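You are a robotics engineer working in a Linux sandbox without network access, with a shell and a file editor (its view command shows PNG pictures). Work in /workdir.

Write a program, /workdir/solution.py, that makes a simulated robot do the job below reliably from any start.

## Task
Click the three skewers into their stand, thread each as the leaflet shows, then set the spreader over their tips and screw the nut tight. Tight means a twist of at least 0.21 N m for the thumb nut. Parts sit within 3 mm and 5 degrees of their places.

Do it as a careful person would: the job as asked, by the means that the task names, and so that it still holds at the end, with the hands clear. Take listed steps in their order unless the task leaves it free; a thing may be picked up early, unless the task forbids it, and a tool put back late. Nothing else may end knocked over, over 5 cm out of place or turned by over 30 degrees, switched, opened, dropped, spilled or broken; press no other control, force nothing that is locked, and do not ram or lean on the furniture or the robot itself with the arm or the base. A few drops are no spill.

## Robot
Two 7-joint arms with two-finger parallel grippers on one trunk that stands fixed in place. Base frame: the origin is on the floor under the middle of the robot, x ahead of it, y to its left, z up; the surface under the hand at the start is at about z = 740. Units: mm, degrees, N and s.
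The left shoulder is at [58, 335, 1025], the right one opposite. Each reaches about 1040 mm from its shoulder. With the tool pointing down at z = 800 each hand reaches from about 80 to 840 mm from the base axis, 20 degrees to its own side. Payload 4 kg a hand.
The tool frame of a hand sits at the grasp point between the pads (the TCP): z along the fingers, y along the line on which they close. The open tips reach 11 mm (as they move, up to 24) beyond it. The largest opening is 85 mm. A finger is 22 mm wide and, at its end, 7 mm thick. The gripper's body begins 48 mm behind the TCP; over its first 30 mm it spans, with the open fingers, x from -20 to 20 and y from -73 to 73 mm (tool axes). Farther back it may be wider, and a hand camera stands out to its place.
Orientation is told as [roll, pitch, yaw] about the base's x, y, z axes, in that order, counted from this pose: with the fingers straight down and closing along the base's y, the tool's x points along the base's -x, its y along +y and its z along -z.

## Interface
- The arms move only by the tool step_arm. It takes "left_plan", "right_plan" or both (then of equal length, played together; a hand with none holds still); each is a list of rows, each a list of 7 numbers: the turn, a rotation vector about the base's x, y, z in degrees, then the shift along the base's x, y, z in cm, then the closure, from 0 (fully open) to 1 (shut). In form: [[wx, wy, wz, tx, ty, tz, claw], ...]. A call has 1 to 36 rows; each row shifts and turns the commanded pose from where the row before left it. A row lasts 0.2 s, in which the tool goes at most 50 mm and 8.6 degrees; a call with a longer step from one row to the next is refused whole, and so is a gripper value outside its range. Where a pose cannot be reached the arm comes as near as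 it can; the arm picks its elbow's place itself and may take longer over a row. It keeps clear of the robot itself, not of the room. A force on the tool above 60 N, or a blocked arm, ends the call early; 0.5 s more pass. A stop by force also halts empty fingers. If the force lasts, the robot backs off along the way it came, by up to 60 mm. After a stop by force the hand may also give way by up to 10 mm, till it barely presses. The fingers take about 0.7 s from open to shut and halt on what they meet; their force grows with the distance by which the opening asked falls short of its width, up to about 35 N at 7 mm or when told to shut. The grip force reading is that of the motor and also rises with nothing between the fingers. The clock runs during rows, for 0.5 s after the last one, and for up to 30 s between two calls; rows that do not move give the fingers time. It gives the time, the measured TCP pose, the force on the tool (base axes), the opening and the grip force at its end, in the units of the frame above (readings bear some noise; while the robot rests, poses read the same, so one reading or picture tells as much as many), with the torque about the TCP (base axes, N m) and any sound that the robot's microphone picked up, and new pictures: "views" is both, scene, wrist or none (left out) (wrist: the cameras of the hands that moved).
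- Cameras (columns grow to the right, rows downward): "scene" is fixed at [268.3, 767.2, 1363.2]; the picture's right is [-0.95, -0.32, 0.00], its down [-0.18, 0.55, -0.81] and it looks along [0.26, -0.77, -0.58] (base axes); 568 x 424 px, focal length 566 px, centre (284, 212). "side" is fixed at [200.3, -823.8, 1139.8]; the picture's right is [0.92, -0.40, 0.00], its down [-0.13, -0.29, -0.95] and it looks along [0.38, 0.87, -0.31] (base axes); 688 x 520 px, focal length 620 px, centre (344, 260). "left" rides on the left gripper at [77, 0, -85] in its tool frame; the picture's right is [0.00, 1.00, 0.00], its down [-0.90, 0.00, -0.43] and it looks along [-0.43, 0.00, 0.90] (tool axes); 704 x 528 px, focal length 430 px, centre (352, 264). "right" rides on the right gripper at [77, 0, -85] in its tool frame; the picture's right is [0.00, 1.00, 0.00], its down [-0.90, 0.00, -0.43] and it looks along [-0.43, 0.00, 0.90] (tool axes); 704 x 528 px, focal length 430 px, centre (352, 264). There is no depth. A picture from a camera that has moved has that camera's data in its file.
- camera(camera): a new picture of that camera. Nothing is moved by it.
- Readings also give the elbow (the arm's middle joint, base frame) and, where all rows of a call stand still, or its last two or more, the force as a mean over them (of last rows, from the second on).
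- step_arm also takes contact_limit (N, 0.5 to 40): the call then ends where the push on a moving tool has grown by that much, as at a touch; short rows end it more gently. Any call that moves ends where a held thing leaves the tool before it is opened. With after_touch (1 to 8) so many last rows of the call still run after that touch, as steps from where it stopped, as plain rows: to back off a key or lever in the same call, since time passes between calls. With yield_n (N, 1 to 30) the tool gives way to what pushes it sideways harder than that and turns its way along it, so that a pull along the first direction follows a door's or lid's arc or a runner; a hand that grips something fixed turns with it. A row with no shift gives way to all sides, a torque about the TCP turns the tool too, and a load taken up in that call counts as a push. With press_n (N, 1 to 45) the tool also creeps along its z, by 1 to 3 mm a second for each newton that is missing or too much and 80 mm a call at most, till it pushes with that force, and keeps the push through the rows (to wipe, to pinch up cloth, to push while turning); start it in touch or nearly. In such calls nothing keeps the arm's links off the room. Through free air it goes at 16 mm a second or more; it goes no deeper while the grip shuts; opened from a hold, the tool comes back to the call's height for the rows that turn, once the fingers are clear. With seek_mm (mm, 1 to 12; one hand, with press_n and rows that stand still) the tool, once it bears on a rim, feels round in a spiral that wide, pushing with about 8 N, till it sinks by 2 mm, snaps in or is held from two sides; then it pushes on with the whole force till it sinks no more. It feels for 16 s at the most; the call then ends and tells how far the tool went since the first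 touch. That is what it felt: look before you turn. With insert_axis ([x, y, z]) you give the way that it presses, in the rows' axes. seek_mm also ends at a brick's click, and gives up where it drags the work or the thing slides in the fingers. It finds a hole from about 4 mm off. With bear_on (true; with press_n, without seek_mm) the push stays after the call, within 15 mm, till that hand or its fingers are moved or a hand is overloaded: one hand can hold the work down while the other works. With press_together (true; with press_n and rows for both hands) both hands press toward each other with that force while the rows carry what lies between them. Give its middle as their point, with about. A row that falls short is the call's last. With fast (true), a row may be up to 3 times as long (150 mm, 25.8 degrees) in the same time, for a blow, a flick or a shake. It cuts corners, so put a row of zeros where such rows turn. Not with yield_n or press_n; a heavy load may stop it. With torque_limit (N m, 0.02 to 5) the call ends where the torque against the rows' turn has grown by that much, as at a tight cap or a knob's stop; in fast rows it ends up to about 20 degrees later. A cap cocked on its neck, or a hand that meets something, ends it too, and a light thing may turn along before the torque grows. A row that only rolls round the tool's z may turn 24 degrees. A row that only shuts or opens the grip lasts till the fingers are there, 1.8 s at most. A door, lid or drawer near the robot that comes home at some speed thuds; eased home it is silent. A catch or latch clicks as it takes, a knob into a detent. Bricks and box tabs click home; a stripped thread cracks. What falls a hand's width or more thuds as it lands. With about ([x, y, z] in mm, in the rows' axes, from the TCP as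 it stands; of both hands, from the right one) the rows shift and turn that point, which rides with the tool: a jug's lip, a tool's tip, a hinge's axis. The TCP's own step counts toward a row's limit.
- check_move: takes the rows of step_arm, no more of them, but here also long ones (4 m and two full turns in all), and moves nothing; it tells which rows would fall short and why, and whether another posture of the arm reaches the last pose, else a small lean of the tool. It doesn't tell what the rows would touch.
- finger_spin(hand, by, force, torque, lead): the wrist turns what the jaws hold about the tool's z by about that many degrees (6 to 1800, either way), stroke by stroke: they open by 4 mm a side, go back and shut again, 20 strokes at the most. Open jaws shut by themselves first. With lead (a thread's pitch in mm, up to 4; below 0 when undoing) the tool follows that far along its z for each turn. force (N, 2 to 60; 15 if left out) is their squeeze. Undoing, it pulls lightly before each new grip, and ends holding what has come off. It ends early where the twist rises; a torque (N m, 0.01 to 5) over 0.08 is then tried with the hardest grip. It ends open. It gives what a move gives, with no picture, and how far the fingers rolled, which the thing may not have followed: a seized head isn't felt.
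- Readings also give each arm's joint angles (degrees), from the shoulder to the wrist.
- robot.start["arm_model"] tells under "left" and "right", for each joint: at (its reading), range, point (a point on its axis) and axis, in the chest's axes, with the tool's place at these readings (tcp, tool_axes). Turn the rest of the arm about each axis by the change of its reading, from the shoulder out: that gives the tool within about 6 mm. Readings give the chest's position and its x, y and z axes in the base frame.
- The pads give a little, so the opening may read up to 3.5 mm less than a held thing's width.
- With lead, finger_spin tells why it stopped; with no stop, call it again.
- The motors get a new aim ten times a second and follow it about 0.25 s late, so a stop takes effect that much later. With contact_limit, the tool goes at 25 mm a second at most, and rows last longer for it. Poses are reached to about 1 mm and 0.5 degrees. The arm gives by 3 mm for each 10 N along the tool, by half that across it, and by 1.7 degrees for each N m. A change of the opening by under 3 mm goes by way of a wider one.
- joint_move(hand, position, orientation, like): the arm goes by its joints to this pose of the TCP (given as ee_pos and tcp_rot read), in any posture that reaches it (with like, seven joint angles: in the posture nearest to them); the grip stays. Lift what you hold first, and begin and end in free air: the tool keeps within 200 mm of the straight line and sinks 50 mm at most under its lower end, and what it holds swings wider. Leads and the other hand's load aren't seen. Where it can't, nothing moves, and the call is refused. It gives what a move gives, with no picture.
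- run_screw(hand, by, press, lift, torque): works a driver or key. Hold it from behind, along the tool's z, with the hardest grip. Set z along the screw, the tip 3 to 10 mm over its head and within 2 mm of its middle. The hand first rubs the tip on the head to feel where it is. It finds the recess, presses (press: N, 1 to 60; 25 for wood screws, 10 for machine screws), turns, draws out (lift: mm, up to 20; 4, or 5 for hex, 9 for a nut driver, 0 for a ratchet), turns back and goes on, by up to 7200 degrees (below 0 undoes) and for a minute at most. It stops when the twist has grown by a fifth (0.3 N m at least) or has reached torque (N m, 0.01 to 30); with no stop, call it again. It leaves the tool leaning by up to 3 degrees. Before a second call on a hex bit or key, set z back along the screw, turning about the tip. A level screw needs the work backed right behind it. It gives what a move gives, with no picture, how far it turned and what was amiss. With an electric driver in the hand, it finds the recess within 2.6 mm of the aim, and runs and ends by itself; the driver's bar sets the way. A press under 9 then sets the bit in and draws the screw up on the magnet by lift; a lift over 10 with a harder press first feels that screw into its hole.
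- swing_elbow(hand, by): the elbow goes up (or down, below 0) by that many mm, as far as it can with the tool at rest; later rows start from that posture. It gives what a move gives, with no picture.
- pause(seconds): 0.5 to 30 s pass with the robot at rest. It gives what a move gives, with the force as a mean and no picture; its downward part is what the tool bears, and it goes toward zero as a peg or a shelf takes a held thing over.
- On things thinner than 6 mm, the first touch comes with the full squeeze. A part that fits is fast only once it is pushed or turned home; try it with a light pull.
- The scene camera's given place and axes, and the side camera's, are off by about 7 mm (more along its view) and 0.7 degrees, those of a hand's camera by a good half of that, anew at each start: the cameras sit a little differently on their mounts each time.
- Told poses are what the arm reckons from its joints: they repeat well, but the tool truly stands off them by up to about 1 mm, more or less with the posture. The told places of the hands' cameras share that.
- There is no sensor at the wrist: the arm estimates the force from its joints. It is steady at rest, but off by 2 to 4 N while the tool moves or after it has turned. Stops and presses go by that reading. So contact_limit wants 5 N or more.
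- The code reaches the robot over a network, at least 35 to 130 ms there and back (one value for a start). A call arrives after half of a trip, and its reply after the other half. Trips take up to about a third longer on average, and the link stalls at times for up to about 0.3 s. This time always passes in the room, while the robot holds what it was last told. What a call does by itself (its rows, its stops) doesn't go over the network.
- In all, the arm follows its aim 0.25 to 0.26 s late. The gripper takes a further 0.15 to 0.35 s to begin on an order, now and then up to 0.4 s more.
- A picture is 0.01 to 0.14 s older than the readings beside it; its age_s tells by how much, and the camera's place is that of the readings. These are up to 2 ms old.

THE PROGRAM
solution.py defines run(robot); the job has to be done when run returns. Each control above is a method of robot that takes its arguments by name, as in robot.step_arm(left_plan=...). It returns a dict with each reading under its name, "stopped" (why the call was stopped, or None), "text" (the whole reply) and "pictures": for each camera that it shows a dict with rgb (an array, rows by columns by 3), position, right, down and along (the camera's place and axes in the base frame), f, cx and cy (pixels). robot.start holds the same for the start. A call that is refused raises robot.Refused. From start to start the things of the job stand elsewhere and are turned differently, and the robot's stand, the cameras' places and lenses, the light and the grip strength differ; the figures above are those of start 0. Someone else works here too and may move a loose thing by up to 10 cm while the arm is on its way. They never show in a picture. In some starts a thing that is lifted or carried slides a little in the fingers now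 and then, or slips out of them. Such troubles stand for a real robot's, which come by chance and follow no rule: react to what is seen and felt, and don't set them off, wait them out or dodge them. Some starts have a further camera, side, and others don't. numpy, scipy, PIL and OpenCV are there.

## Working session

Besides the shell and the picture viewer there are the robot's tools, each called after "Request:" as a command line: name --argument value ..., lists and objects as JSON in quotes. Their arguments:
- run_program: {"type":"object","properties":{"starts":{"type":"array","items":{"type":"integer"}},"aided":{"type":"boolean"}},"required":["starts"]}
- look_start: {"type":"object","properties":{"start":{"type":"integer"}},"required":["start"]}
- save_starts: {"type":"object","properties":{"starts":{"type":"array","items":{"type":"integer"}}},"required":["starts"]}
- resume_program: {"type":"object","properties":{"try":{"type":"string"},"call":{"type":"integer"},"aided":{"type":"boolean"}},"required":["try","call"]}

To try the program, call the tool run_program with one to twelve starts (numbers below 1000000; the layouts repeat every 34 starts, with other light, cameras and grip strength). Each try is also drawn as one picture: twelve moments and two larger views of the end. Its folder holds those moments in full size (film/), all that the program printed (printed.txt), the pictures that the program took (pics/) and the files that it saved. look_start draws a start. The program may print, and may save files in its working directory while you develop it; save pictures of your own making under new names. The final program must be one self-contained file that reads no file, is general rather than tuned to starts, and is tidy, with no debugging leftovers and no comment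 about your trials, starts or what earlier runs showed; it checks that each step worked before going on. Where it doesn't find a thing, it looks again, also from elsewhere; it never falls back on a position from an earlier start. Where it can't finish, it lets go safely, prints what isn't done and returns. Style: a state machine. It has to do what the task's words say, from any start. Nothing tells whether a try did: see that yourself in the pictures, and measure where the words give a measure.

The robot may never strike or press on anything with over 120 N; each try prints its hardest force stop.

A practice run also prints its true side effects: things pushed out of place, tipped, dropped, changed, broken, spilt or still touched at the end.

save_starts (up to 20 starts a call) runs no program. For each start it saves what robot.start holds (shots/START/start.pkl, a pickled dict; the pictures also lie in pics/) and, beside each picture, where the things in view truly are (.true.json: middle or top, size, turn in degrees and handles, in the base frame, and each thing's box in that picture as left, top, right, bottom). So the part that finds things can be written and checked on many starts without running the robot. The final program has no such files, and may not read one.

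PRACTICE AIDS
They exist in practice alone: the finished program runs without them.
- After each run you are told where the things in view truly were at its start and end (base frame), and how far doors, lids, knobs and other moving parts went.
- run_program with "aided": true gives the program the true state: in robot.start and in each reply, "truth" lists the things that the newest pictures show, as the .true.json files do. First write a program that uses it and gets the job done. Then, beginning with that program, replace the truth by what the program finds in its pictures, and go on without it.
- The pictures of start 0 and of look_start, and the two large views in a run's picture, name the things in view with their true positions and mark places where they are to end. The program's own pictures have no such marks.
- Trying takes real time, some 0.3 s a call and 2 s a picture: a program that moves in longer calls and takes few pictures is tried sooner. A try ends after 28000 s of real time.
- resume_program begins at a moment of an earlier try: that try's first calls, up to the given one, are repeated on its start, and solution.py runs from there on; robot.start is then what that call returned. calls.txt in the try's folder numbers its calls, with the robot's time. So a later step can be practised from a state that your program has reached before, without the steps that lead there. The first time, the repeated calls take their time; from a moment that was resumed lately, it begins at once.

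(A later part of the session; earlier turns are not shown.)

```bash
cd /workdir; cat src/p6.py | head -420
```

```text
# ---------------------------------------------------------------- the job

# Rounds of looking over the table: the cameras' places ahead, and to each hand's own side.
ROUNDS = (((340, 510, 680), 210), ((380, 560, 720), 50), ((330, 520, 710), 430))
MOST_SETBACKS = 30
WORKPLACE = 520    # parts are looked for within this distance of the stand
TWISTS = (0.24, 0.3)    # N m asked of the nut, by a weak grip and by a strong one
PITCH = 1.25


class Job:
    """The state machine. Each state is a method that returns the next one."""

    def __init__(self, robot):
        self.robot = robot
        self.arms = {side: Arm(robot, side) for side in SIDES}
        self.arm = self.arms["left"]
        self.scene = self.grasp = self.placing = self.tipping = self.overview = None
        self.rounds = self.setbacks = 0
        self.visits = collections.Counter()    # how often each state was entered for the present step
        self.tried = []    # the grasps made for the present step
        self.leads = []    # where a fallen skewer may lie
        self.twist = min(TWISTS)
        self.fastened = False    # whether its skewer has clicked, or its nut has stood the twist

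    def run(self):
        state = self.survey
        while state:
            self.visits[state] += 1
            try:
                state = state() if self.visits[state] <= 25 and self.setbacks <= MOST_SETBACKS else self.give_up()
            except (Setback, self.robot.Refused) as trouble:
                print(f"Setback: {trouble}.")
                self.setbacks += 1
                for arm in self.arms.values():
                    arm.aim = arm.tool
                state = self.recover

    # ---- helpers

    @property
    def step(self):
        return STEPS[len(self.scene.done)]

    @property
    def seat(self):
        return self.scene.stand @ self.step.seat

    @property
    def other_arm(self):
        return next(arm for arm in self.arms.values() if arm is not self.arm)

    def use(self, side):
        """Makes one arm the working one and gets the other out of its way."""
        self.arm = self.arms[side]
        self.other_arm.park()
        if abs(self.arm.joints[2]) > 70:
            self.arm.park()
        return self.arm

    def park(self):
        self.other_arm.park()
        self.arm.park()

    def look_round(self):
        """Each free hand's views of the table, from other places each time."""
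        ahead, aside = ROUNDS[self.rounds % len(ROUNDS)]
        self.rounds += 1
        self.park()
        views = collections.defaultdict(list)
        for arm in (arm for arm in self.arms.values() if not arm.load):
            arm.asked_opening = OPEN
            for x in ahead:
                arm.travel(looking_at(np.array([x, aside * SIDES[arm.side] - 20, TABLE]), 440))
                views[arm.side].append(arm.look())
            arm.park()
        return views

    def looks_from_side(self, point, bearing):
        """The other hand's views of a point over the stand, one after the other."""
        scene, arm = self.scene, self.other_arm
        rods = [*scene.stand(SOCKETS[:len(scene.done)]), *(t.pose.p for t in scene.things() if t.kind is SKEWER)]
        arm.asked_opening = OPEN
        for vantage in plan_vantages(arm.side, point, bearing, scene.stand.p, rods):
            arm.travel(vantage)
            yield arm.look()

    def plan_fitting(self, side, hold, relief, like=None, inertia=0.0):
        """Where the tool puts a part so held on the stand."""
        kind, seat = self.step.kind, self.seat
        if kind is NUT and (hold.lean > 2.5 or apart(hold.p, (0, 0)) > 2):
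            return Plan()
        leeway = TABLE + SKEWER_TIP - 20 - seat.p[2] if kind in LAYERS else 4
        return plan_placing(side, kind, hold, seat, leeway, relief, like, inertia)

    def detour(self, side, tool):
        """The cost of turning the working hand to a pose, or of changing hands."""
        return turn_between(tool, self.arm.tool) / 90 if side == self.arm.side else 1

    def plan_taking(self, things, inertia):
        """The best grasp of any of these parts, with an eye to fitting it afterwards; failing that, a makeshift."""
        scene, kind, known = self.scene, self.step.kind, {}
        relief = Relief(scene)
        spots = free_spots(scene, relief, kind)

        def way_there(side, tool):
            repeats = sum((apart(tool.p, old.p) < 25) * (1 + 2 * (abs(wrap(tool.yaw - old.yaw, 180)) < 20))
                          for old in self.tried)
            return repeats + inertia * self.detour(side, tool)

        def way_on(side, hold):
            key = side, round(hold.p[2], 1), round(hold.R[2, 0], 2), round(hold.yaw) % (kind.period or 1)
            if key not in known:
                known[key] = self.plan_fitting(side, hold, relief).cost
                if known[key] == np.inf:
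                    known[key] = 6 + (0 if kind is SKEWER else plan_setting_down(side, kind, hold, relief, spots).cost)
            return known[key]

        plans = [plan_grasp(thing, grasps(thing), Relief(scene, but=thing), way_there, way_on) for thing in things]
        if kind is not SKEWER and all(plan.cost > PINCH_COST for plan in plans):
            plans += [plan_grasp(thing, pinches(thing), Relief(scene, but=thing), way_there) for thing in things]
        if kind is not SKEWER and all(plan.cost > SHOVE_COST for plan in plans):
            plans += [plan_shove(thing, scene, way_there) for thing in things]
        return min(plans, key=lambda plan: plan.cost, default=Plan())

    def above(self, plan, opening, gap):
        """A plan's pose, raised by a gap over its part and till the hand with this opening is well clear."""
        lift = Relief(self.scene, but=plan.thing).lift(plan.tool(hand_points(opening)), roomy=True)
        return plan.tool + UP * max(plan.thing.rise + gap, lift + 8)

    def wanted(self, near=None):
        """The loose parts that would do for the present step."""
        return [thing for thing in self.scene.things()
                if thing.kind is self.step.kind and (near is None or apart(thing.pose.p, near.pose.p) < 12)]

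    def has_fished_out(self, thing):
        """Whether the fingers have hold of a part that fell into the dish, in whatever way, and of nothing else."""
        return (thing.kind is not SKEWER and self.scene.in_dish(thing) and self.arm.opening > 6
                and Relief(self.scene, but=thing).lift(self.arm.tool(hand_points(6)) + UP * 4) < 0)

    def left_lying(self, thing):
        if self.scene.holes_of(thing):
            self.scene.full_holes |= self.scene.holes_of(thing)
        elif thing.kind is SKEWER:
            self.leads = [thing.pose]
        else:
            self.scene.loose.append(Thing(thing.kind, Frame(levelled(thing.pose), thing.pose.p), 0.7))
        return self.choose

    def grip_on_stand(self, name):
        """Closes the fingers where the planned way on the stand begins, and gives that way in the base frame."""
        scene, plan = self.scene, self.grasp
        arm = self.use(plan.side)
        arm.asked_opening = max(plan.opening, 60)
        arm.travel(arm.raised(scene.stand @ plan.way[0] + UP * 100))
        if not scene.track_stand(arm.look()):
            raise Setback("the stand is not in sight")
        way, arm.asked_opening = [scene.stand @ tool for tool in plan.way], plan.opening
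        arm.move(arm.aloft(way[0]))
        if arm.lower(way[0]) > 4:
            raise Setback(f"the fingers met something above the {name}")
        arm.set_opening(0)
        if not arm.grips(plan.width):
            raise Setback(f"the fingers did not get hold of the {name}")
        return way

    def threaded(self, pose):
        """Goes on from a part that is seen on its skewer, unless it has to be turned and can be."""
        askew = self.step.askew(pose)
        if abs(askew) > 3 and self.visits[self.straighten] < 8:
            self.grasp = plan_straightening(self.scene, self.step, askew, self.detour)
            if self.grasp.way:
                return self.straighten
        return self.step_done(pose)

    def step_done(self, pose):
        self.scene.done.append(Step(self.step.kind, upright(self.step.seat.p, pose.yaw), self.step.socket))
        self.visits.clear()
        self.tried, self.leads, self.rounds, self.placing, self.fastened = [], [], 0, None, False
        return self.choose if len(self.scene.done) < len(STEPS) else self.finish

    # ---- states

    def survey(self):
        """Calibrates the hand cameras and finds the stand and all loose parts."""
        if self.rounds > len(ROUNDS):
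            return self.give_up
        by_side = self.look_round()
        if not all([calibrate(self.arms[side].camera, views) for side, views in by_side.items()]):
            return self.survey
        views = sum(by_side.values(), [])
        found = find_stand(views, [])
        if not found:
            return self.survey
        stand = upright(at_height(found.pose.p, TABLE), wrap(found.pose.yaw, 120))
        self.scene = Scene(Terrain(views, stand.p), stand)
        self.scene.review(views, within(stand.p, WORKPLACE))
        return self.choose

    def search(self):
        """Looks over the whole table again."""
        if self.rounds >= 4 * len(ROUNDS):
            return self.give_up
        scene, views = self.scene, sum(self.look_round().values(), [])
        any(map(scene.track_stand, sorted(views, key=lambda view: apart(view.eye, scene.stand.p))[:3]))
        scene.terrain.foreign &= Terrain(views, scene.stand.p).foreign
        scene.review(views, within(scene.stand.p, WORKPLACE))
        if self.arm.load:
            patience = 4 if self.arm.load is SKEWER else 2
            return self.carry if self.visits[self.search] % patience else self.set_down
        if self.step.kind is SKEWER:
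            self.leads = scene.stray_skewers(views)
        return self.choose

    def study(self):
        """Measures a fallen skewer from straight above and from both sides."""
        lead = self.leads.pop(0)
        side, tools = plan_study(lead, Relief(self.scene))
        arm, views = self.use(side), []
        arm.asked_opening = OPEN
        for tool in tools:
            arm.travel(tool)
            views.append(arm.look().hide(*self.scene.assembly()))
        pose = measure_fallen(views, lead, self.scene.terrain)
        self.grasp = self.plan_taking([Thing(SKEWER, pose)] if pose else [], 0.2)
        if not self.grasp.tool:
            return self.choose
        self.grasp.tool += UP * -2
        return self.take

    def choose(self):
        """Picks the part to fetch next, and the means."""
        if self.leads:
            return self.study
        plans, tippings = [self.plan_taking(self.wanted(), 0.2)], self.visits[self.tip]
        if self.step.kind in LAYERS and tippings < 4:
            plans += [plan_tipping(thing, self.scene.stand, TIPPING_COST + thing.doubt + 8 * tippings)
                      for thing in self.wanted() if self.scene.in_dish(thing)]
        self.grasp = min(plans, key=lambda plan: plan.cost)
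        return self.tip if self.grasp.way else self.approach if self.grasp.tool else self.search

    def approach(self):
        """Looks at the chosen part from above and aside; it may have been moved meanwhile."""
        arm, grasp = self.use(self.grasp.side), self.grasp
        asides = [arm.aloft(grasp.tool + way * grasp.tool.R[:, 1]) for way in (-60, 60)]
        arm.asked_opening = OPEN
        arm.travel(min(asides, key=lambda tool: strain(arm.side, tool)))
        self.overview = arm.look()
        if grasp.thing.kind is not SKEWER and apart(grasp.thing.pose.p, self.scene.stand.p) < 110:
            self.scene.track_stand(self.overview)
        self.scene.review([self.overview], within(grasp.thing.pose.p, 150))
        return self.close_in if self.wanted(near=grasp.thing) else self.choose

    def close_in(self):
        """Measures the part from just above it and settles the grasp."""
        arm, planned = self.arm, self.grasp
        thing = self.wanted(near=planned.thing)[0]
        arm.asked_opening = max(planned.opening, 60)
        arm.travel(self.above(planned, arm.asked_opening, 40))
        subject = thing if thing in self.scene.loose else self.scene.block
        pose = measure([self.overview, arm.look().hide(*self.scene.assembly())], subject, self.scene.terrain)
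        if not pose:
            raise Setback(f"the {subject.kind.name} is not where it was seen")
        subject.pose = pose
        self.grasp = self.plan_taking(self.wanted(near=thing), 1.5)
        if not self.grasp.tool:
            return self.choose
        as_planned = self.grasp.side == arm.side and turn_between(self.grasp.tool, planned.tool) < 35
        return self.take if as_planned or self.visits[self.close_in] > 3 else self.approach

    def take(self):
        arm, grasp, thing = self.use(self.grasp.side), self.grasp, self.grasp.thing
        self.tried.append(grasp.tool)
        above = self.above(grasp, grasp.opening, 22)
        arm.asked_opening = grasp.opening
        if apart(above.p, arm.aim.p) < 30 and turn_between(above, arm.aim) < 35 and arm.aim.p[2] > above.p[2] - 10:
            arm.move(Frame(above.R, at_height(above.p, arm.aim.p[2])), above)
        else:
            arm.travel(above)
        if arm.lower(grasp.tool) > 4:
            raise Setback(f"the fingers met something above the {thing.kind.name}")
        if grasp.shove is not None:
            return self.shove
        arm.set_opening(0)
        as_planned = arm.grips(grasp.width) and arm.tool.p[2] < grasp.tool.p[2] + 4.5
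        got_hold = as_planned or self.has_fished_out(thing)
        if got_hold or thing.kind is SKEWER:
            self.scene.remove(thing)
        if not got_hold:
            arm.set_opening(grasp.opening)
            raise Setback(f"the fingers did not get hold of the {thing.kind.name}")
        arm.load, arm.hold = thing.kind, grasp.hold
        arm.move(arm.aim + UP * 36, stride=12)
        return self.carry if as_planned and not grasp.makeshift else self.set_down

    def shove(self):
        """Moves a cramped part into the open with the fingertips."""
        arm, plan = self.arm, self.grasp
        options = dict(press_n=8, insert_axis=[0, 0, -1]) if plan.by_hole else dict(contact_limit=8)
        arm.play([np.zeros(6)] * 4 + arm.steps_to([arm.aim + plan.shove], 3), **options)
        arm.move(arm.aim + unit(plan.shove) * -2, stride=2)
        arm.move(arm.raised(arm.aim), stride=20)
        self.scene.remove(plan.thing)
        return self.left_lying(Thing(plan.thing.kind, plan.thing.pose + 0.8 * plan.shove))

    def tip(self):
        """Tips the stand a little, so that a part that fell into its dish slides out from under the others."""
        way = self.grip_on_stand("post")
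        arm, scene, plan = self.arm, self.scene, self.grasp
        arm.there_and_back(way)
        arm.set_opening(plan.opening)
        arm.move(way[0] + UP * 100)
        scene.track_stand(arm.look())
        scene.remove(plan.thing)
        return self.left_lying(Thing(plan.thing.kind, plan.thing.pose + plan.shove))

    def carry(self):
        """Brings the held part high over its place, with the hand's camera facing the stand."""
        arm = self.arm
        easy = Frame(attitude(-25 * SIDES[arm.side], 25), self.seat.p)
        like, inertia = (easy, 2) if arm.load is SKEWER else (arm.tool, 0.1)
        self.placing = self.plan_fitting(arm.side, arm.hold, Relief(self.scene), like, inertia)
        if not self.placing.tool or not arm.grips(arm.load.width):
            return self.set_down
        arm.travel(arm.aloft(self.placing.tool if self.placing.tool.lean < STEEPEST_LOOK else easy))
        return self.align

    def align(self):
        """Measures the held part and the stand in one picture, and brings the one over the other."""
        arm, kind, view = self.arm, self.step.kind, self.arm.look()
        if kind is not SKEWER:
            pose = measure_held(view, arm.held)
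            if not pose or not arm.grips(kind.width):
                return self.set_down
            arm.hold = pose.inverse() @ arm.tool
        if not self.scene.track_stand(view.hide(*arm.held.convex_parts)):
            raise Setback("the stand is not in sight")
        before = self.placing.tool
        self.placing = self.plan_fitting(arm.side, arm.hold, Relief(self.scene), before, 5)
        if not self.placing.tool:
            return self.set_down
        arm.travel(arm.aloft(self.placing.tool))
        correction = apart(self.placing.tool.p, before.p)
        if correction > 3 + self.visits[self.align] and self.placing.tool.lean < STEEPEST_LOOK:
            return self.align
        return {SKEWER: self.click_in, SPREADER: self.set_spreader, NUT: self.start_nut}.get(kind, self.thread)

    def click_in(self):
        """Sets the skewer plumb over its socket, as the other hand sees it, and pushes it home."""
        arm = self.arm
        if arm.lower(self.placing.tool + UP * 90) > 5:
            raise Setback("the skewer met something above its socket")
        bearing = azimuth(arm.tool.R[:, 1]) + (-30, 0, 30)[self.visits[self.click_in] % 3]
        views = list(self.looks_from_side(at_height(self.seat.p, TABLE + 110), bearing))
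        pose = measure_skewer(views, self.scene, arm.held.pose, arm.tool)
        if pose:
            arm.hold = pose.inverse() @ arm.tool
        home = upright(self.seat.p, arm.held.pose.yaw) @ arm.hold
        arm.move(home + UP * 70)
        arm.lower(home + UP * -12)
        if not arm.heard("snap"):
            arm.feel_in()
        if not arm.heard("snap"):
            raise Setback("the skewer did not click in")
        self.fastened = True
        arm.let_go()
        return self.check

    def thread(self):
        arm = self.arm
        arm.lower(self.placing.tool)
        if arm.held.pose.p[2] > TABLE + SKEWER_TIP - 14:
            raise Setback(f"the {arm.load.name} did not go onto its skewer")
        arm.let_go()
        return self.check

    def straighten(self):
        """Turns a part on its skewer to face as the leaflet shows."""
        way = self.grip_on_stand(self.step.kind.name)
        self.arm.lower(way[-1])
        self.arm.set_opening(self.arm.opening + RELEASE)
        return self.check

    def set_spreader(self):
        arm = self.arm
        if arm.lower(self.placing.tool + UP * -4) > 6.5:
            arm.feel_in()
        if arm.held.pose.p[2] > self.seat.p[2] + 3:
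            raise Setback("the spreader did not go over the tips")
        arm.let_go()
        return self.check

    def start_nut(self):
        arm = self.arm
        arm.travel(arm.aloft(self.placing.tool))
        arm.lower(self.placing.tool + UP * 2)
        if arm.load and abs(arm.held.pose.p[2] - NUT.height / 2 - TABLE - STUD_TOP) > 6:
            raise Setback("the nut did not come to rest on the stud")
        arm.load, self.twist = None, float(np.interp(arm.squeeze, (22, 30), TWISTS))
        return self.tighten

    def tighten(self):
        """Screws the nut on until it stands the asked twist without turning."""
        arm = self.arm
        arm.note(self.robot.finger_spin(hand=arm.side, by=1080, lead=PITCH, torque=self.twist))
        arm.aim, arm.asked_opening = arm.tool, arm.opening
        self.fastened = "torque" in str(arm.reply["stopped"]) and abs(float(arm.reply["fingers rolled"])) < 20
        if not self.fastened and self.visits[self.tighten] % 8 == 0:
            raise Setback("the nut does not get tight")
        return self.check if self.fastened else self.tighten

    def check(self):
        """Draws the hand off and looks whether the part sits in its place."""
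        arm, kind = self.arm, self.step.kind
        arm.move(arm.raised(arm.aim + UP * 30))
        arm.asked_opening = OPEN
        if kind in (SPREADER, NUT):
            return self.inspect
```

```bash
cd /workdir; sed -n 420,600p src/p6.py; grep -n "def plan_straightening" -A42 src/p4.py; grep -n "def plan_placing" -A48 src/p4.py
```

```text
            return self.inspect
        pose = find_seated((self.other_arm if kind is SKEWER else arm).look(), self.scene, self.step)
        return self.inspect if not pose else self.threaded(pose) if kind in LAYERS else self.step_done(pose)

    def inspect(self):
        """Looks at the part's place from the side. A part that slipped may have landed there, too."""
        kind = self.step.kind
        self.arm.park()
        views = self.looks_from_side(self.seat.p, 60 * SIDES[self.arm.side])
        sightings = (find_seated(view, self.scene, self.step) for view in views)
        pose = next(filter(None, sightings), None)
        if not pose:
            self.placing, self.fastened = None, False
            return self.search
        if kind in LAYERS:
            return self.threaded(pose)
        if (self.fastened or kind is SPREADER) and self.step.is_met_by(pose):
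            return self.step_done(pose)
        self.other_arm.park()
        if kind is NUT:
            self.arm.asked_opening = NUT.width + 20
            return self.start_nut
        self.grasp = self.plan_taking([Thing(kind, self.scene.stand @ pose)], 0)
        return self.take if self.grasp.tool else self.give_up

    def set_down(self):
        """Puts the held part on a free spot, or else back where it was, to take it afresh."""
        arm, scene = self.use(self.arm.side), self.scene
        relief = Relief(scene)
        spots = free_spots(scene, relief, arm.load)
        tool = plan_setting_down(arm.side, arm.load, arm.hold, relief, spots).tool or self.grasp.tool
        arm.travel(tool + UP * 60)
        arm.lower(tool)
        thing, self.placing = arm.held, None
        arm.let_go()
        arm.move(arm.raised(arm.aim))
        return self.left_lying(thing)

    def recover(self):
        """Backs off upward after a setback and looks afresh."""
        arm = self.arm
        if not arm.load and arm.opening > arm.asked_opening + 2:
            arm.set_opening(min(arm.opening + RELEASE, OPEN))
        arm.move(arm.raised(arm.aim), stride=20)
        if not self.scene:
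            return self.survey
        if self.grasp and self.grasp.tool and self.grasp.tool not in self.tried:
            self.tried.append(self.grasp.tool)
        return self.inspect if self.placing and self.placing.tool and not arm.load else self.search

    def give_up(self):
        """Puts down what is held, clears the hands away and tells what is left to do."""
        for action in (self.set_down, self.park) if self.arm.load else (self.park,):
            with contextlib.suppress(Setback, self.robot.Refused):
                action()
        left = collections.Counter(step.kind.name for step in STEPS[len(self.scene.done) if self.scene else 0:])
        print("Not done:", ", ".join(f"{name} ({count})" for name, count in left.items()))

    def finish(self):
        with contextlib.suppress(Setback, self.robot.Refused):
            self.park()
        print("The skewers are threaded, the spreader is on and the nut is tight.")


def run(robot):
    Job(robot).run()
266:def plan_straightening(scene, step, askew, way_there):
267-    """How a hand grips a threaded part where it sits and turns it toward its seat, by 30 degrees at the most."""
268-    seat, relief = scene.stand @ step.seat, Relief(scene)
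269-    start, end = (upright(seat.p, seat.yaw + yaw) for yaw in (askew, askew - np.clip(askew, -30, 30)))
270-    twist = end @ start.inverse()
271-
272-    def whole_way(side, tool):
273-        clear = relief.lift((twist @ tool)(hand_points(step.kind.width + RELEASE))) <= 1
274-        return way_there(side, tool) + effort(side, twist @ tool) if clear and tool.lean < STEEPEST_LOOK else np.inf
275-
276-    thing = Thing(step.kind, start)
277-    grasp = plan_grasp(thing, grasps(thing), relief, whole_way)
278-    if not grasp.tool:
279-        return Plan()
280-    way = [scene.stand.inverse() @ tool for tool in (grasp.tool, twist @ grasp.tool)]
281-    return Plan(grasp.cost, None, grasp.side, grasp.opening, width=grasp.width, way=way)
282-
283-
284-def plan_placing(side, kind, hold, seat, leeway, relief, like=None, inertia=0.0):
285-    """The best pose in which to let go of a held part: on its seat, or up to leeway above it.
286-
287-    inertia is the cost of a quarter turn away from the pose like.
288-    """
289-    best = Plan()
290-    for yaw in range(0, 360, 120 if kind is SPREADER else 15):
291-        tool = seat @ upright(np.zeros(3), yaw) @ hold
292-        askew = abs(wrap(yaw, kind.period)) if kind.period else 0
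293-        cost = 2.5 * (askew > 0) + askew / 30 + (inertia * turn_between(tool, like) / 90 if like else 0)
294-        if cost > best.cost:
295-            continue
296-        drop = max(0, *(relief.lift(tool(hand_points(kind.width + play))) - 1 for play in (0, RELEASE)))
297-        if drop <= leeway:
298-            tool += UP * drop
299-            cost += drop / 80 + effort(side, tool, tool + UP * (leeway - drop + 30))
300-            best = Plan(cost, tool) if cost < best.cost else best
301-    return best
302-
303-
304-def free_spots(scene, relief, kind):
305-    """A few poses on level ground, within easy reach and with room round them, in which a part can be set down."""
306-    uneven = cv2.morphologyEx(relief.tight, cv2.MORPH_GRADIENT, disc(3)) > 0
307-    handy = (within(SHOULDER_JOINT, 650) | within(SHOULDER_JOINT * [1, -1, 1], 650)) & (GRID[..., 0] > 340)
308-    taken = uneven | scene.terrain.foreign | (relief.tight > BOARD) | within(scene.stand.p, 130)
284:def plan_placing(side, kind, hold, seat, leeway, relief, like=None, inertia=0.0):
285-    """The best pose in which to let go of a held part: on its seat, or up to leeway above it.
286-
287-    inertia is the cost of a quarter turn away from the pose like.
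288-    """
289-    best = Plan()
290-    for yaw in range(0, 360, 120 if kind is SPREADER else 15):
291-        tool = seat @ upright(np.zeros(3), yaw) @ hold
292-        askew = abs(wrap(yaw, kind.period)) if kind.period else 0
293-        cost = 2.5 * (askew > 0) + askew / 30 + (inertia * turn_between(tool, like) / 90 if like else 0)
294-        if cost > best.cost:
295-            continue
296-        drop = max(0, *(relief.lift(tool(hand_points(kind.width + play))) - 1 for play in (0, RELEASE)))
297-        if drop <= leeway:
298-            tool += UP * drop
299-            cost += drop / 80 + effort(side, tool, tool + UP * (leeway - drop + 30))
300-            best = Plan(cost, tool) if cost < best.cost else best
301-    return best
302-
303-
304-def free_spots(scene, relief, kind):
305-    """A few poses on level ground, within easy reach and with room round them, in which a part can be set down."""
306-    uneven = cv2.morphologyEx(relief.tight, cv2.MORPH_GRADIENT, disc(3)) > 0
307-    handy = (within(SHOULDER_JOINT, 650) | within(SHOULDER_JOINT * [1, -1, 1], 650)) & (GRID[..., 0] > 340)
308-    taken = uneven | scene.terrain.foreign | (relief.tight > BOARD) | within(scene.stand.p, 130)
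309-    room, spots = np.float32(ndimage.distance_transform_edt(~taken) * CELL), []
310-    if kind is SKEWER:
311-        rooms = [(swing(UP, -toward(a)), cv2.erode(room, bar(a, SKEWER_LENGTH / 2))) for a in range(-90, 91, 45)]
312-    else:
313-        rooms = [(np.eye(3), room - abs(kind.shape[:, :2]).max())]
314-    off_centre = np.linalg.norm(GRID - [560, 0, TABLE], axis=2)
315-    for R, play in rooms:
316-        score = np.where(handy & (play > 14), np.minimum(play, 70) - off_centre / 12, -np.inf)
317-        for _ in range(5):
318-            cell = np.unravel_index(score.argmax(), score.shape)
319-            if score[cell] > -np.inf:
320-                spots.append(Frame(R, GRID[cell] + UP * (scene.terrain.ground[cell] - (kind.shape @ R[2]).min())))
321-            score[within(GRID[cell], 130)] = -np.inf
322-    return spots
323-
324-
325-def plan_setting_down(side, kind, hold, relief, spots):
326-    """Where to put a part down. One that is held too steeply is let go askew, and topples onto its base."""
327-    steepness, hinge = angle_between(hold.axis, -UP), unit(np.cross(hold.axis, -UP))
328-    for excess in [0] if kind is SKEWER else np.unique((steepness - np.array([60.5, 45, 30])).clip(0)):
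329-        R = turn(hinge * excess)
330-        askew = Frame(R, UP * (kind.shape[:, 2].min() - (kind.shape @ R[2]).min())) @ hold
331-        plans = (plan_placing(side, kind, askew, spot, 12 if kind is SKEWER or excess else 2, relief) for spot in spots)
332-        best = min(plans, key=lambda plan: plan.cost, default=Plan())
```

```bash
cd /workdir; cat dev/devtail.py; cat dev/rr.py; cat dev/t86.py dev/t87.py; ls runs | tail -30
```

```text
# ======== development logging
import pickle, time, traceback
np.set_printoptions(precision=1, suppress=True, linewidth=200)
def _dev():
    global run, fit, best_fit
    LOG = open('log.txt', 'w'); REC = []; SNAP = {}
    def log(*a): print(*a, file=LOG, flush=True)
    def fr(f): return f'{f.p} yaw {f.yaw:.1f} lean {f.lean:.1f}' + f' to {azimuth(f.axis):.0f}' * int(f.lean > 5) if f else None
    class Proxy:
        def __init__(s, r): s.r = r; s.start = r.start; s.Refused = r.Refused; s.keep('start', {}, r.start)
        def keep(s, name, k, rep):
            c = dict(rep); c['pictures'] = {n: {a: b for a, b in p.items() if a != 'rgb'} for n, p in (rep.get('pictures') or {}).items()}
            REC.append((name, k, c))
        def __getattr__(s, name):
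            def call(**k):
                try: rep = getattr(s.r, name)(**k)
                except s.r.Refused as e: log('   REFUSED', e); raise
                s.keep(name, k, rep)
                h = k.get('hand') or ('left' if 'left_plan' in k else 'right'); rows = k.get(h + '_plan', [])
                ex = {a: str(b)[:60] for a, b in rep.items() if b and not a.startswith(('left_', 'right_', 'chest', 'stopped in')) and 'joints allow' not in a and a not in ('time', 'text', 'pictures', 'truth')}
                if h + '_ee_pos' in rep:
                    log(f'   #{len(REC)-1} {rep["time"]} {h[0]} n{len(rows)}', *[f'{a}={b}' for a, b in k.items() if 'plan' not in a and a != 'hand'], rep[h + '_ee_pos'], 'F', rep[h + '_contact_force'], 'op', rep[h + '_opening'], 'j', np.int32(rep[h + '_joint angles']), ex or '')
                return rep
            return call
    depth = [0]; last = []
    def spy(f):
        def g(*a, **k):
            depth[0] += 1
            try: r = f(*a, **k)
            finally: depth[0] -= 1
            if not depth[0]: last.append(r); del last[:-6]
            return r
        return g
    fit, best_fit = spy(fit), spy(best_fit)
    def tell(owner, name, before):
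        f = owner[name] if isinstance(owner, dict) else getattr(owner, name)
        def g(*a, **k):
            last.clear(); b = before(*a); r = f(*a, **k)
            log(f'  {name}: from {b} ->', fr(r) if isinstance(r, Frame) else r, '| fits', *[f'({fr(x.pose)} s{x.support:.2f})' for x in last]); return r
        owner.__setitem__(name, g) if isinstance(owner, dict) else setattr(owner, name, g)
    G = globals()
    def truth(p):
        T = next((r['truth'] for _, _, r in REC[::-1] if r.get('truth')), [])
        return ' TRUE ' + ' '.join(f"{t['name'][:14]}{t['centre']}y{t.get('yaw')}t{t.get('tilt')}" for t in T if np.linalg.norm(np.array(t['centre']) - p) < 22) if T else ''
    tell(G, 'measure', lambda v, t, ter: f'{t.kind.name} {fr(t.pose)} s{t.merit:.2f}' + truth(t.pose.p))
    tell(G, 'measure_held', lambda v, t: f'{t.kind.name} {fr(t.pose)}' + truth(t.pose.p))
    tell(G, 'measure_skewer', lambda v, s, p, *a: fr(p) + truth(p.p))
    tell(G, 'measure_fallen', lambda v, t, ter: f'{fr(t)}')
    tell(G, 'end_match', lambda v, p: p(64.5 * UP))
    tell(G, 'find_seated', lambda v, s, st: fr(s.stand @ st.seat) + truth(s.stand(st.seat.p)))
    tell(Scene, 'track_stand', lambda s, v: fr(s.stand) + truth(s.stand.p + UP * 77))
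    def state(name):
        f = getattr(Job, name)
        def g(self):
            sc = self.scene; n = len(sc.done) if sc else 0
            log(f'== {name} [{n} {STEPS[n].kind.name if n < len(STEPS) else ""}] cpu {time.process_time():.0f}')
            if name in ('approach', 'take'):
                p = self.grasp; log(f'  grasp {p.side} cost {p.cost:.2f} {fr(p.tool)} open {p.opening} thing {fr(p.thing.pose)} hold z {p.hold and round(p.hold.p[2], 1)} {"MAKESHIFT w%s" % p.width if p.makeshift else ""} {"" if p.shove is None else p.shove}')
            if name == 'straighten':
                p = self.grasp; log(f'  straightening {p.side} cost {p.cost:.1f} by {wrap(p.way[1].yaw - p.way[0].yaw):.1f} tool {fr(p.way[0])} open {p.opening}')
            if name == 'tip':
                p = self.grasp; log(f'  tipping {p.side} cost {p.cost:.1f} spin {wrap(p.way[-15].yaw - p.way[0].yaw):.0f} thing {fr(p.thing.pose)} {p.shove}')
            if name in ('align', 'thread', 'click_in', 'set_spreader', 'start_nut'): log(f'  placing cost {self.placing.cost:.2f} {fr(self.placing.tool)}')
            if sc:
                T = lambda x: x and (x.R, x.p)
                SNAP[len(REC) - 1, name] = dict(n=n if n < 3 or len(STEPS) > 20 and n < 6 else [s.kind for s in STEPS[7:]].index(STEPS[6].kind) + 6 if len(STEPS) > 20 else n + 20 - len(STEPS), short=len(STEPS) < 20, stand=T(sc.stand), side=self.arm.side, load=self.arm.load and self.arm.load.name, hold=T(self.arm.hold),
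                    loose=[(t.kind.name, T(t.pose), t.merit) for t in sc.loose], block=sc.block and T(sc.block.pose), holes=list(sc.full_holes),
                    cams={s: (T(a.camera.mount), a.camera.gain) for s, a in self.arms.items()})
            if REC[-1][2].get('time', 0) > CAP and name not in ('give_up', 'set_down', 'finish'): print('DEV CAP'); return self.give_up
            try: r = f(self)
            except Setback as e: log('!! SETBACK', e); raise
            if name in ('survey', 'search') and self.scene:
                log('  stand', fr(self.scene.stand), *[f'{t.kind.name}{np.int32(t.pose.p)}{t.merit:.2f}' for t in self.scene.things()], 'LEADS', *map(fr, self.leads))
            return r
        g.__name__ = name; setattr(Job, name, g)
    carry0, done0 = Job.carry, Job.step_done
    def carry(self):
        arm = self.arm; rng = np.random.default_rng(int(1000 * abs(arm.camera.mount.p.sum())) + len(REC)); name = arm.load.name
        name = len(self.scene.done); left = DROP.get(name, 0)
        if left > 0:
            DROP[name] = left - 1
            if rng.random() < left:
                goal = arm.aloft(Frame(arm.aim.R, self.seat.p))
                steps = arm.steps_to([arm.raised(arm.aim), goal], 38)[:29] + [np.zeros(6)] * 7; k = rng.integers(0, len(steps) - 7); log('  INJECTED DROP', k, len(steps) - 7)
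                rows = [[*map(float, s), .3 if k <= i < k + 3 else 1.] for i, s in enumerate(steps)]
                arm.note(self.robot.step_arm(**{arm.side + '_plan': rows})); arm.aim = arm.tool; arm.rest(5)
        n = len(self.scene.done)
        if rng.random() < SPECIAL.get(n, 0):
            SPECIAL[n] -= 1
            if FORCE and not BLACK: BLACK.extend(self.wanted())
            if arm.load in LAYERS or rng.random() < .3:
                q = self.scene.stand.p + toward(rng.uniform(0, 360)) * rng.uniform(*RANGE); log('  INJECTED DROP in dish', q)
                arm.travel(arm.aloft(Frame(attitude(-25 * SIDES[arm.side], 10), q)))
            else:
                log('  INJECTED DROP tumbling'); arm.travel(Frame(attitude(-70 * SIDES[arm.side], 112), [440, -40 * SIDES[arm.side], 960]))
            arm.note(self.robot.step_arm(**{arm.side + '_plan': [[0.] * 6 + [.3]] * 4 + [[0.] * 6 + [1.]] * 7})); arm.rest(3)
        return carry0(self)
    def step_done(self, pose):
        r = done0(self, pose); BLACK.clear()
        return self.finish if len(self.scene.done) >= STOP else r
    Job.carry, Job.step_done = carry, step_done
    thread0 = Job.thread
    def thread(self):
        rng = np.random.default_rng(KEY + len(REC))
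        if self.step.kind.period and rng.random() < ASKEW:
            a = rng.choice([-1, 1]) * rng.uniform(6, 12); log('  INJECTED ASKEW', round(a))
            self.placing.tool = upright(self.seat.p, a) @ (self.placing.tool + -self.seat.p); self.arm.move(self.arm.aloft(self.placing.tool))
        return thread0(self)
    Job.thread = thread
    def offsets(f):
        for i in range(3):
            for j, o in zip((9, 12, 15), f(i)):
                s = STEPS[j + i]; s.seat = upright(SOCKETS[i], 120 * i - 90) @ upright([*o, s.seat.p[2]])
            log('OFFSETS', i, *np.ravel(f(i)).round(2))
    G['offsets'] = offsets
    BLACK, wanted0 = [], Job.wanted
    Job.wanted = lambda self, near=None: [t for t in wanted0(self, near) if not any(map(t.overlaps, BLACK))]
    names = list(vars(Job)); [state(n) for n in names[names.index('survey'):] if not n.startswith('_')]
    inner = run
    def run(robot):
        key = int(sum(t['centre'][0] for t in robot.start.get('truth', []) if 'sausage' in t['name'])); log('key', key)
        G['KEY'] = key; exec(MODES.get(key, MODES.get(0, '')), G)
        try: inner(Proxy(robot))
        except Exception: log(traceback.format_exc()); print(traceback.format_exc()[-600:])
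        finally: pickle.dump((REC, SNAP), open('rec.pkl', 'wb'))
_dev()
from tv import *
import glob,os,collections,sys
K={k.name:k for k in LAYERS+(NUT,SPREADER,BLOCK,SKEWER)}
class Run:
    def __init__(s,name):
        s.dir=glob.glob(f'/workdir/runs/*_start{name}')[-1] if isinstance(name,int) else name
        s.name=s.dir.split('start')[-1];s.REC,s.SNAP=pickle.load(open(s.dir+'/rec.pkl','rb'))
        s.files=dict(zip(s.looks(),sorted([f for f in glob.glob(s.dir+'/pics/*.png') if '/000_' not in f],key=lambda f:int(f.split('/')[-1].split('_')[0]))))
        s.cams={h:Camera(Frame(*m),g) for h,(m,g) in next(iter(s.SNAP.values()))['cams'].items()} if s.SNAP else None
    def hand(s,i): k=s.REC[i][1];return k.get('hand') or ('left' if 'left_plan' in k else 'right')
    def view(s,i):
        r=s.REC[i][2];h=s.hand(i);p=dict(r['pictures'][h]);p['rgb']=cv2.imread(s.files[i])[:,:,::-1].copy()
        v=View(p,s.cams[h],toolof(r,h),r[h+'_opening']);v.i=i;v.truth=r.get('truth');v.tag=f'{s.name}#{i}';return v
    def looks(s,i=0,j=None): return [k for k in range(i+1,j or len(s.REC)) if s.REC[k][2]['pictures']]
    def at(s,state,kind=None):
        return [(i,sn) for (i,n),sn in s.SNAP.items() if n==state and (kind is None or sn['n']<20 and STEPS[sn['n']].kind is kind)]
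    def snap(s,i): return [sn for (k,n),sn in s.SNAP.items() if k<i][-1]
    def terrain(s):
        return Terrain([s.view(i) for i in s.looks()[:6]],Frame(*next(iter(s.SNAP.values()))['stand']).p)
    def scene(s,sn,terrain=None):
        sc=Scene(terrain,Frame(*sn['stand']));sc.done=[x for x in STEPS[:sn['n']] if not(sn.get('short') and x.kind in LAYERS)];sc.done=sc.done[:1]*(sn['n']-len(sc.done))+sc.done;sc.loose=[Thing(K[k],Frame(*p),u) for k,p,u in sn['loose']]
        sc.block=sn['block'] and Thing(BLOCK,Frame(*sn['block']));sc.full_holes={h if np.ndim(h)==0 else int(h[0]/42+1) for h in sn['holes']};return sc
def runs(pat='0*'):
    for d in sorted(glob.glob(f'/workdir/runs/{pat}_start*/rec.pkl')): yield Run(d[:-8])
def label(im,t): cv2.putText(im,t,(3,13),0,.45,(0,0,0),3);cv2.putText(im,t,(3,13),0,.45,(255,255,0),1);return im
from types import SimpleNamespace as NS
def jobof(sc,side='left'):
    job=Job.__new__(Job);job.scene=sc;job.tried=[];job.arm=NS(side=side,tool=looking_at(np.array([500,0,740.]),440));return job
from rr import *
R=[]
for r in runs('0*'):
    last={};first={};st=None
    for i,(n,k,rep) in enumerate(r.REC):
        for t in rep.get('truth') or []:
            if 'stand' in t['name']: st=t
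            elif st and 40<apart(t['centre'],st['centre'])<62 and 785<t['centre'][2]<850:
                a=azimuth(np.array(t['centre'])-st['centre']);s=int(round((a-st['yaw']-90)/120))%3
                k=[k for k in K if k in t['name']][0]
                last[k,s]=t;first.setdefault((k,s),t)
    for s in range(3):
        if all((k,s) in last for k in('shrimp','onion','tomato')):
            sh,on,to=(last[k,s] for k in('shrimp','onion','tomato'))
            F=upright(sh['centre'],sh['yaw']).inverse()
            R.append([*F(on['centre'])[:2],*F(to['centre'])[:2],wrap(on['yaw']-sh['yaw'],90),sh['tilt'],first['onion',s]['tilt'],on['tilt'],to['tilt']])
R=np.array(R);print(len(R))
for t in np.unique(R[:,7]):
    m=R[:,7]==t;print(t,m.sum(),R[m].mean(0).round(2),R[m].std(0).round(1))
print(R[R[:,7]<5].round(1))
print(R[abs(R[:,4])>15].round(1))
print(collections.Counter(R[:,6]))
from rr import *
for r in list(runs(sys.argv[1]))[:int(sys.argv[2])]:
    H=collections.defaultdict(list);st=None
    for i,(n,k,rep) in enumerate(r.REC):
        for t in rep.get('truth') or []:
            if 'stand' in t['name']: st=t
            elif st and 40<apart(t['centre'],st['centre'])<62 and 785<t['centre'][2]<850:
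                a=azimuth(np.array(t['centre'])-st['centre']);s=int(round((a-st['yaw']-90)/120))%3
                k=[k for k in K if k in t['name']][0]
                if not H[k,s] or H[k,s][-1][1]!=t['tilt']: H[k,s].append((round(rep['time']),t['tilt'],*map(int,t['foot_top_z'])))
    for s in range(3): print(r.name,s,'onion',*H['onion',s],'tomato',*H['tomato',s])
018_start379
018_start380
018_start381
018_start382
018_start386
018_start4
019_start390
019_start391
019_start392
019_start393
019_start394
019_start395
019_start396
019_start397
019_start398
019_start399
019_start400
019_start401
020_start402
020_start403
020_start404
020_start405
020_start406
020_start407
020_start408
020_start409
020_start410
020_start411
020_start412
020_start413
```

```bash
cd /workdir/dev; python t87.py 020 12 | cut -c1-330; grep -h OFFSETS ../runs/020_start40[2-6]/log.txt
```

```text
402 0 onion (595, 3, 812, 826) (596, 7, 809, 826) (832, 4, 810, 826) (1067, 5, 810, 826) tomato (831, 0, 826, 850) (832, 2, 824, 849) (895, 3, 824, 849) (995, 4, 823, 850) (1067, 5, 823, 850)
402 1 onion (695, 0, 812, 825) (697, 7, 809, 826) (867, 5, 809, 826) tomato (865, 1, 825, 850) (867, 5, 822, 850)
402 2 onion (561, 0, 812, 826) (562, 7, 809, 826) (730, 6, 809, 826) (995, 5, 809, 826) tomato (728, 0, 830, 854) (730, 6, 822, 850) (995, 5, 822, 850)
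403 0 onion (724, 0, 812, 825) (726, 8, 809, 826) (824, 5, 809, 826) (1210, 6, 809, 826) tomato (823, 0, 834, 858) (824, 5, 823, 849) (1210, 6, 823, 849)
403 1 onion (758, 0, 812, 825) (759, 7, 809, 826) (854, 5, 810, 826) tomato (853, 1, 834, 858) (854, 5, 823, 850)
403 2 onion (792, 0, 812, 825) (793, 5, 810, 826) (885, 4, 810, 826) (1210, 5, 810, 826) tomato (884, 2, 825, 850) (1060, 4, 823, 850)
404 0 onion (714, 0, 813, 826) (715, 7, 809, 827) (837, 4, 810, 826) (1031, 5, 810, 826) tomato (836, 0, 825, 849) (837, 4, 823, 850) (1031, 5, 823, 850)
404 1 onion (747, 1, 812, 825) (749, 7, 809, 826) (868, 6, 809, 826) tomato (866, 0, 825, 850) (868, 6, 822, 850)
404 2 onion (785, 1, 812, 825) (786, 7, 809, 827) (802, 6, 809, 826) (804, 7, 809, 826) (895, 4, 810, 826) (1031, 5, 810, 826) tomato (894, 0, 826, 850) (895, 4, 823, 849) (1031, 5, 823, 849)
405 0 onion (694, 0, 812, 825) (696, 7, 809, 827) (809, 6, 809, 826) (1075, 5, 809, 826) tomato (807, 0, 834, 858) (809, 6, 823, 850) (1075, 5, 823, 850)
405 1 onion (726, 0, 812, 825) (728, 5, 810, 826) (743, 6, 810, 826) (745, 5, 810, 826) (838, 4, 810, 826) tomato (838, 1, 824, 849) (939, 2, 824, 849) (1002, 4, 823, 849)
405 2 onion (778, 0, 812, 825) (780, 7, 809, 826) (809, 8, 809, 826) (867, 6, 809, 826) tomato (866, 1, 825, 850) (867, 6, 822, 850)
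406 0 onion (619, 1, 813, 826) (620, 8, 809, 826) (742, 4, 810, 826) (1100, 5, 810, 826) tomato (741, 1, 825, 850) (742, 3, 824, 849) (913, 4, 823, 849) (1100, 5, 823, 849)
406 1 onion (648, 0, 812, 825) (650, 8, 809, 826) (806, 5, 810, 826) (807, 4, 810, 826) (975, 5, 810, 826) tomato (806, 177, 824, 850) (840, 176, 823, 850) (975, 175, 823, 850)
406 2 onion (686, 1, 812, 825) (687, 7, 809, 827) (703, 6, 810, 826) (705, 7, 809, 826) (840, 6, 809, 826) tomato (839, 1, 826, 850) (840, 6, 823, 850)
407 0 onion (539, 0, 812, 825) (540, 7, 809, 827) (681, 5, 810, 826) (682, 4, 810, 826) (881, 5, 810, 826) tomato (681, 2, 824, 850) (712, 3, 824, 849) (817, 4, 823, 850) (881, 5, 823, 850)
407 1 onion (590, 0, 812, 825) (592, 7, 809, 826) (712, 5, 810, 826) (714, 3, 810, 826) (741, 4, 810, 826) (881, 5, 810, 826) tomato (712, 0, 825, 849) (714, 2, 824, 849) (777, 3, 824, 849) (881, 5, 823, 850)
407 2 onion (630, 0, 812, 825) (631, 8, 809, 826) (741, 7, 809, 826) (742, 6, 809, 826) tomato (741, 0, 825, 849) (742, 6, 822, 850)
408 0 onion (566, 0, 812, 825) (567, 5, 810, 826) tomato (686, 0, 833, 858) (687, 5, 823, 849)
408 1 onion (601, 1, 812, 825) (602, 7, 809, 826) (717, 4, 810, 826) (938, 5, 810, 826) tomato (716, 0, 825, 849) (717, 3, 823, 849) (879, 4, 823, 850) (938, 5, 823, 850)
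408 2 onion (639, 1, 812, 825) (640, 7, 809, 826) (745, 5, 809, 826) (746, 4, 810, 826) (879, 5, 810, 826) tomato (745, 0, 825, 849) (746, 2, 824, 849) (816, 3, 824, 849) (879, 5, 823, 850)
409 0 onion (534, 0, 820, 833) (535, 7, 809, 826) (635, 4, 810, 826) (836, 5, 810, 826) tomato (634, 1, 832, 857) (635, 4, 823, 850) (836, 5, 823, 850)
409 1 onion (573, 0, 812, 825) (574, 5, 810, 826) (664, 4, 810, 826) (961, 5, 810, 826) tomato (663, 0, 834, 858) (664, 3, 823, 850) (836, 4, 823, 850) (961, 5, 823, 850)
409 2 onion (605, 1, 812, 826) (606, 7, 809, 826) (693, 4, 810, 826) (896, 5, 810, 826) tomato (692, 0, 826, 850) (693, 3, 824, 849) (836, 4, 823, 849) (896, 5, 823, 850)
410 0 onion (636, 1, 812, 825) (637, 7, 809, 827) (759, 4, 810, 826) (1075, 5, 810, 826) tomato (758, 1, 826, 851) (759, 2, 824, 849) (825, 3, 823, 849) (962, 4, 823, 850) (1075, 5, 823, 850)
410 1 onion (687, 0, 812, 825) (688, 7, 809, 827) (791, 4, 810, 826) (962, 5, 810, 826) tomato (790, 0, 825, 849) (791, 4, 823, 849) (962, 5, 823, 849)
410 2 onion (721, 1, 812, 825) (722, 8, 809, 826) (825, 6, 809, 826) (827, 7, 809, 826) (1021, 6, 809, 826) tomato (825, 1, 825, 850) (827, 7, 822, 850) (1021, 6, 822, 850)
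411 0 onion (569, 1, 812, 826) (570, 7, 809, 827) (677, 4, 810, 826) (1024, 5, 810, 826) tomato (676, 1, 826, 850) (677, 4, 823, 850) (1024, 5, 823, 850)
411 1 onion (602, 0, 812, 825) (603, 7, 809, 826) (706, 5, 810, 826) (707, 6, 809, 826) tomato (706, 0, 825, 849) (707, 6, 822, 850)
411 2 onion (637, 1, 813, 826) (638, 5, 810, 826) (744, 3, 810, 825) (746, 6, 809, 826) (1088, 5, 809, 826) tomato (744, 1, 825, 849) (746, 6, 822, 850) (1088, 5, 823, 850)
412 0 onion (583, 0, 812, 825) (585, 5, 810, 826) (707, 4, 810, 826) tomato (706, 0, 825, 850) (707, 2, 824, 849) (914, 4, 823, 850)
412 1 onion (614, 0, 813, 826) (615, 7, 809, 826) (636, 5, 809, 826) (670, 6, 809, 826) tomato (736, 0, 826, 850) (737, 6, 822, 850)
412 2 onion (670, 3, 823, 838) (671, 8, 809, 826) (768, 6, 809, 826) (1028, 5, 809, 826) tomato (767, 0, 826, 850) (768, 6, 822, 850) (1028, 5, 822, 850)
413 0 onion (730, 1, 812, 825) (731, 7, 809, 827) (746, 8, 809, 827) (748, 7, 809, 827) (1093, 6, 809, 826) tomato (860, 7, 822, 850) (1093, 6, 822, 850)
413 1 onion (777, 0, 812, 825) (778, 7, 809, 827) (889, 4, 810, 826) (1215, 5, 810, 826) tomato (888, 0, 834, 858) (889, 3, 824, 849) (1093, 4, 823, 850) (1215, 5, 823, 850)
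413 2 onion (810, 0, 812, 825) (812, 8, 808, 827) (918, 6, 809, 826) (1093, 7, 809, 826) (1165, 6, 809, 826) tomato (917, 1, 826, 850) (918, 6, 822, 850) (1093, 7, 822, 850) (1165, 6, 822, 850)
OFFSETS 0 0.0 -1.0 0.5 1.1 0.5 1.1
OFFSETS 1 0.0 0.0 0.5 1.1 -0.5 -1.1
OFFSETS 2 0.0 -1.0 0.5 1.1 0.0 0.0
OFFSETS 0 0.0 0.0 0.5 1.1 0.0 0.0
OFFSETS 1 0.0 -1.0 0.5 1.1 0.5 1.1
OFFSETS 2 0.0 0.0 0.5 1.1 -0.5 -1.1
OFFSETS 0 0.0 0.0 0.5 1.1 0.0 0.0
OFFSETS 1 0.0 -1.0 0.5 1.1 0.5 1.1
OFFSETS 2 0.0 0.0 0.5 1.1 -0.5 -1.1
OFFSETS 0 0.0 0.0 0.5 1.1 0.5 1.1
OFFSETS 1 0.0 -1.0 0.5 1.1 -0.5 -1.1
OFFSETS 2 0.0 0.0 0.5 1.1 0.0 0.0
OFFSETS 0 0.0 0.0 0.5 1.1 -0.5 -1.1
OFFSETS 1 0.0 -1.0 0.5 1.1 0.0 0.0
OFFSETS 2 0.0 0.0 0.5 1.1 0.5 1.1
```

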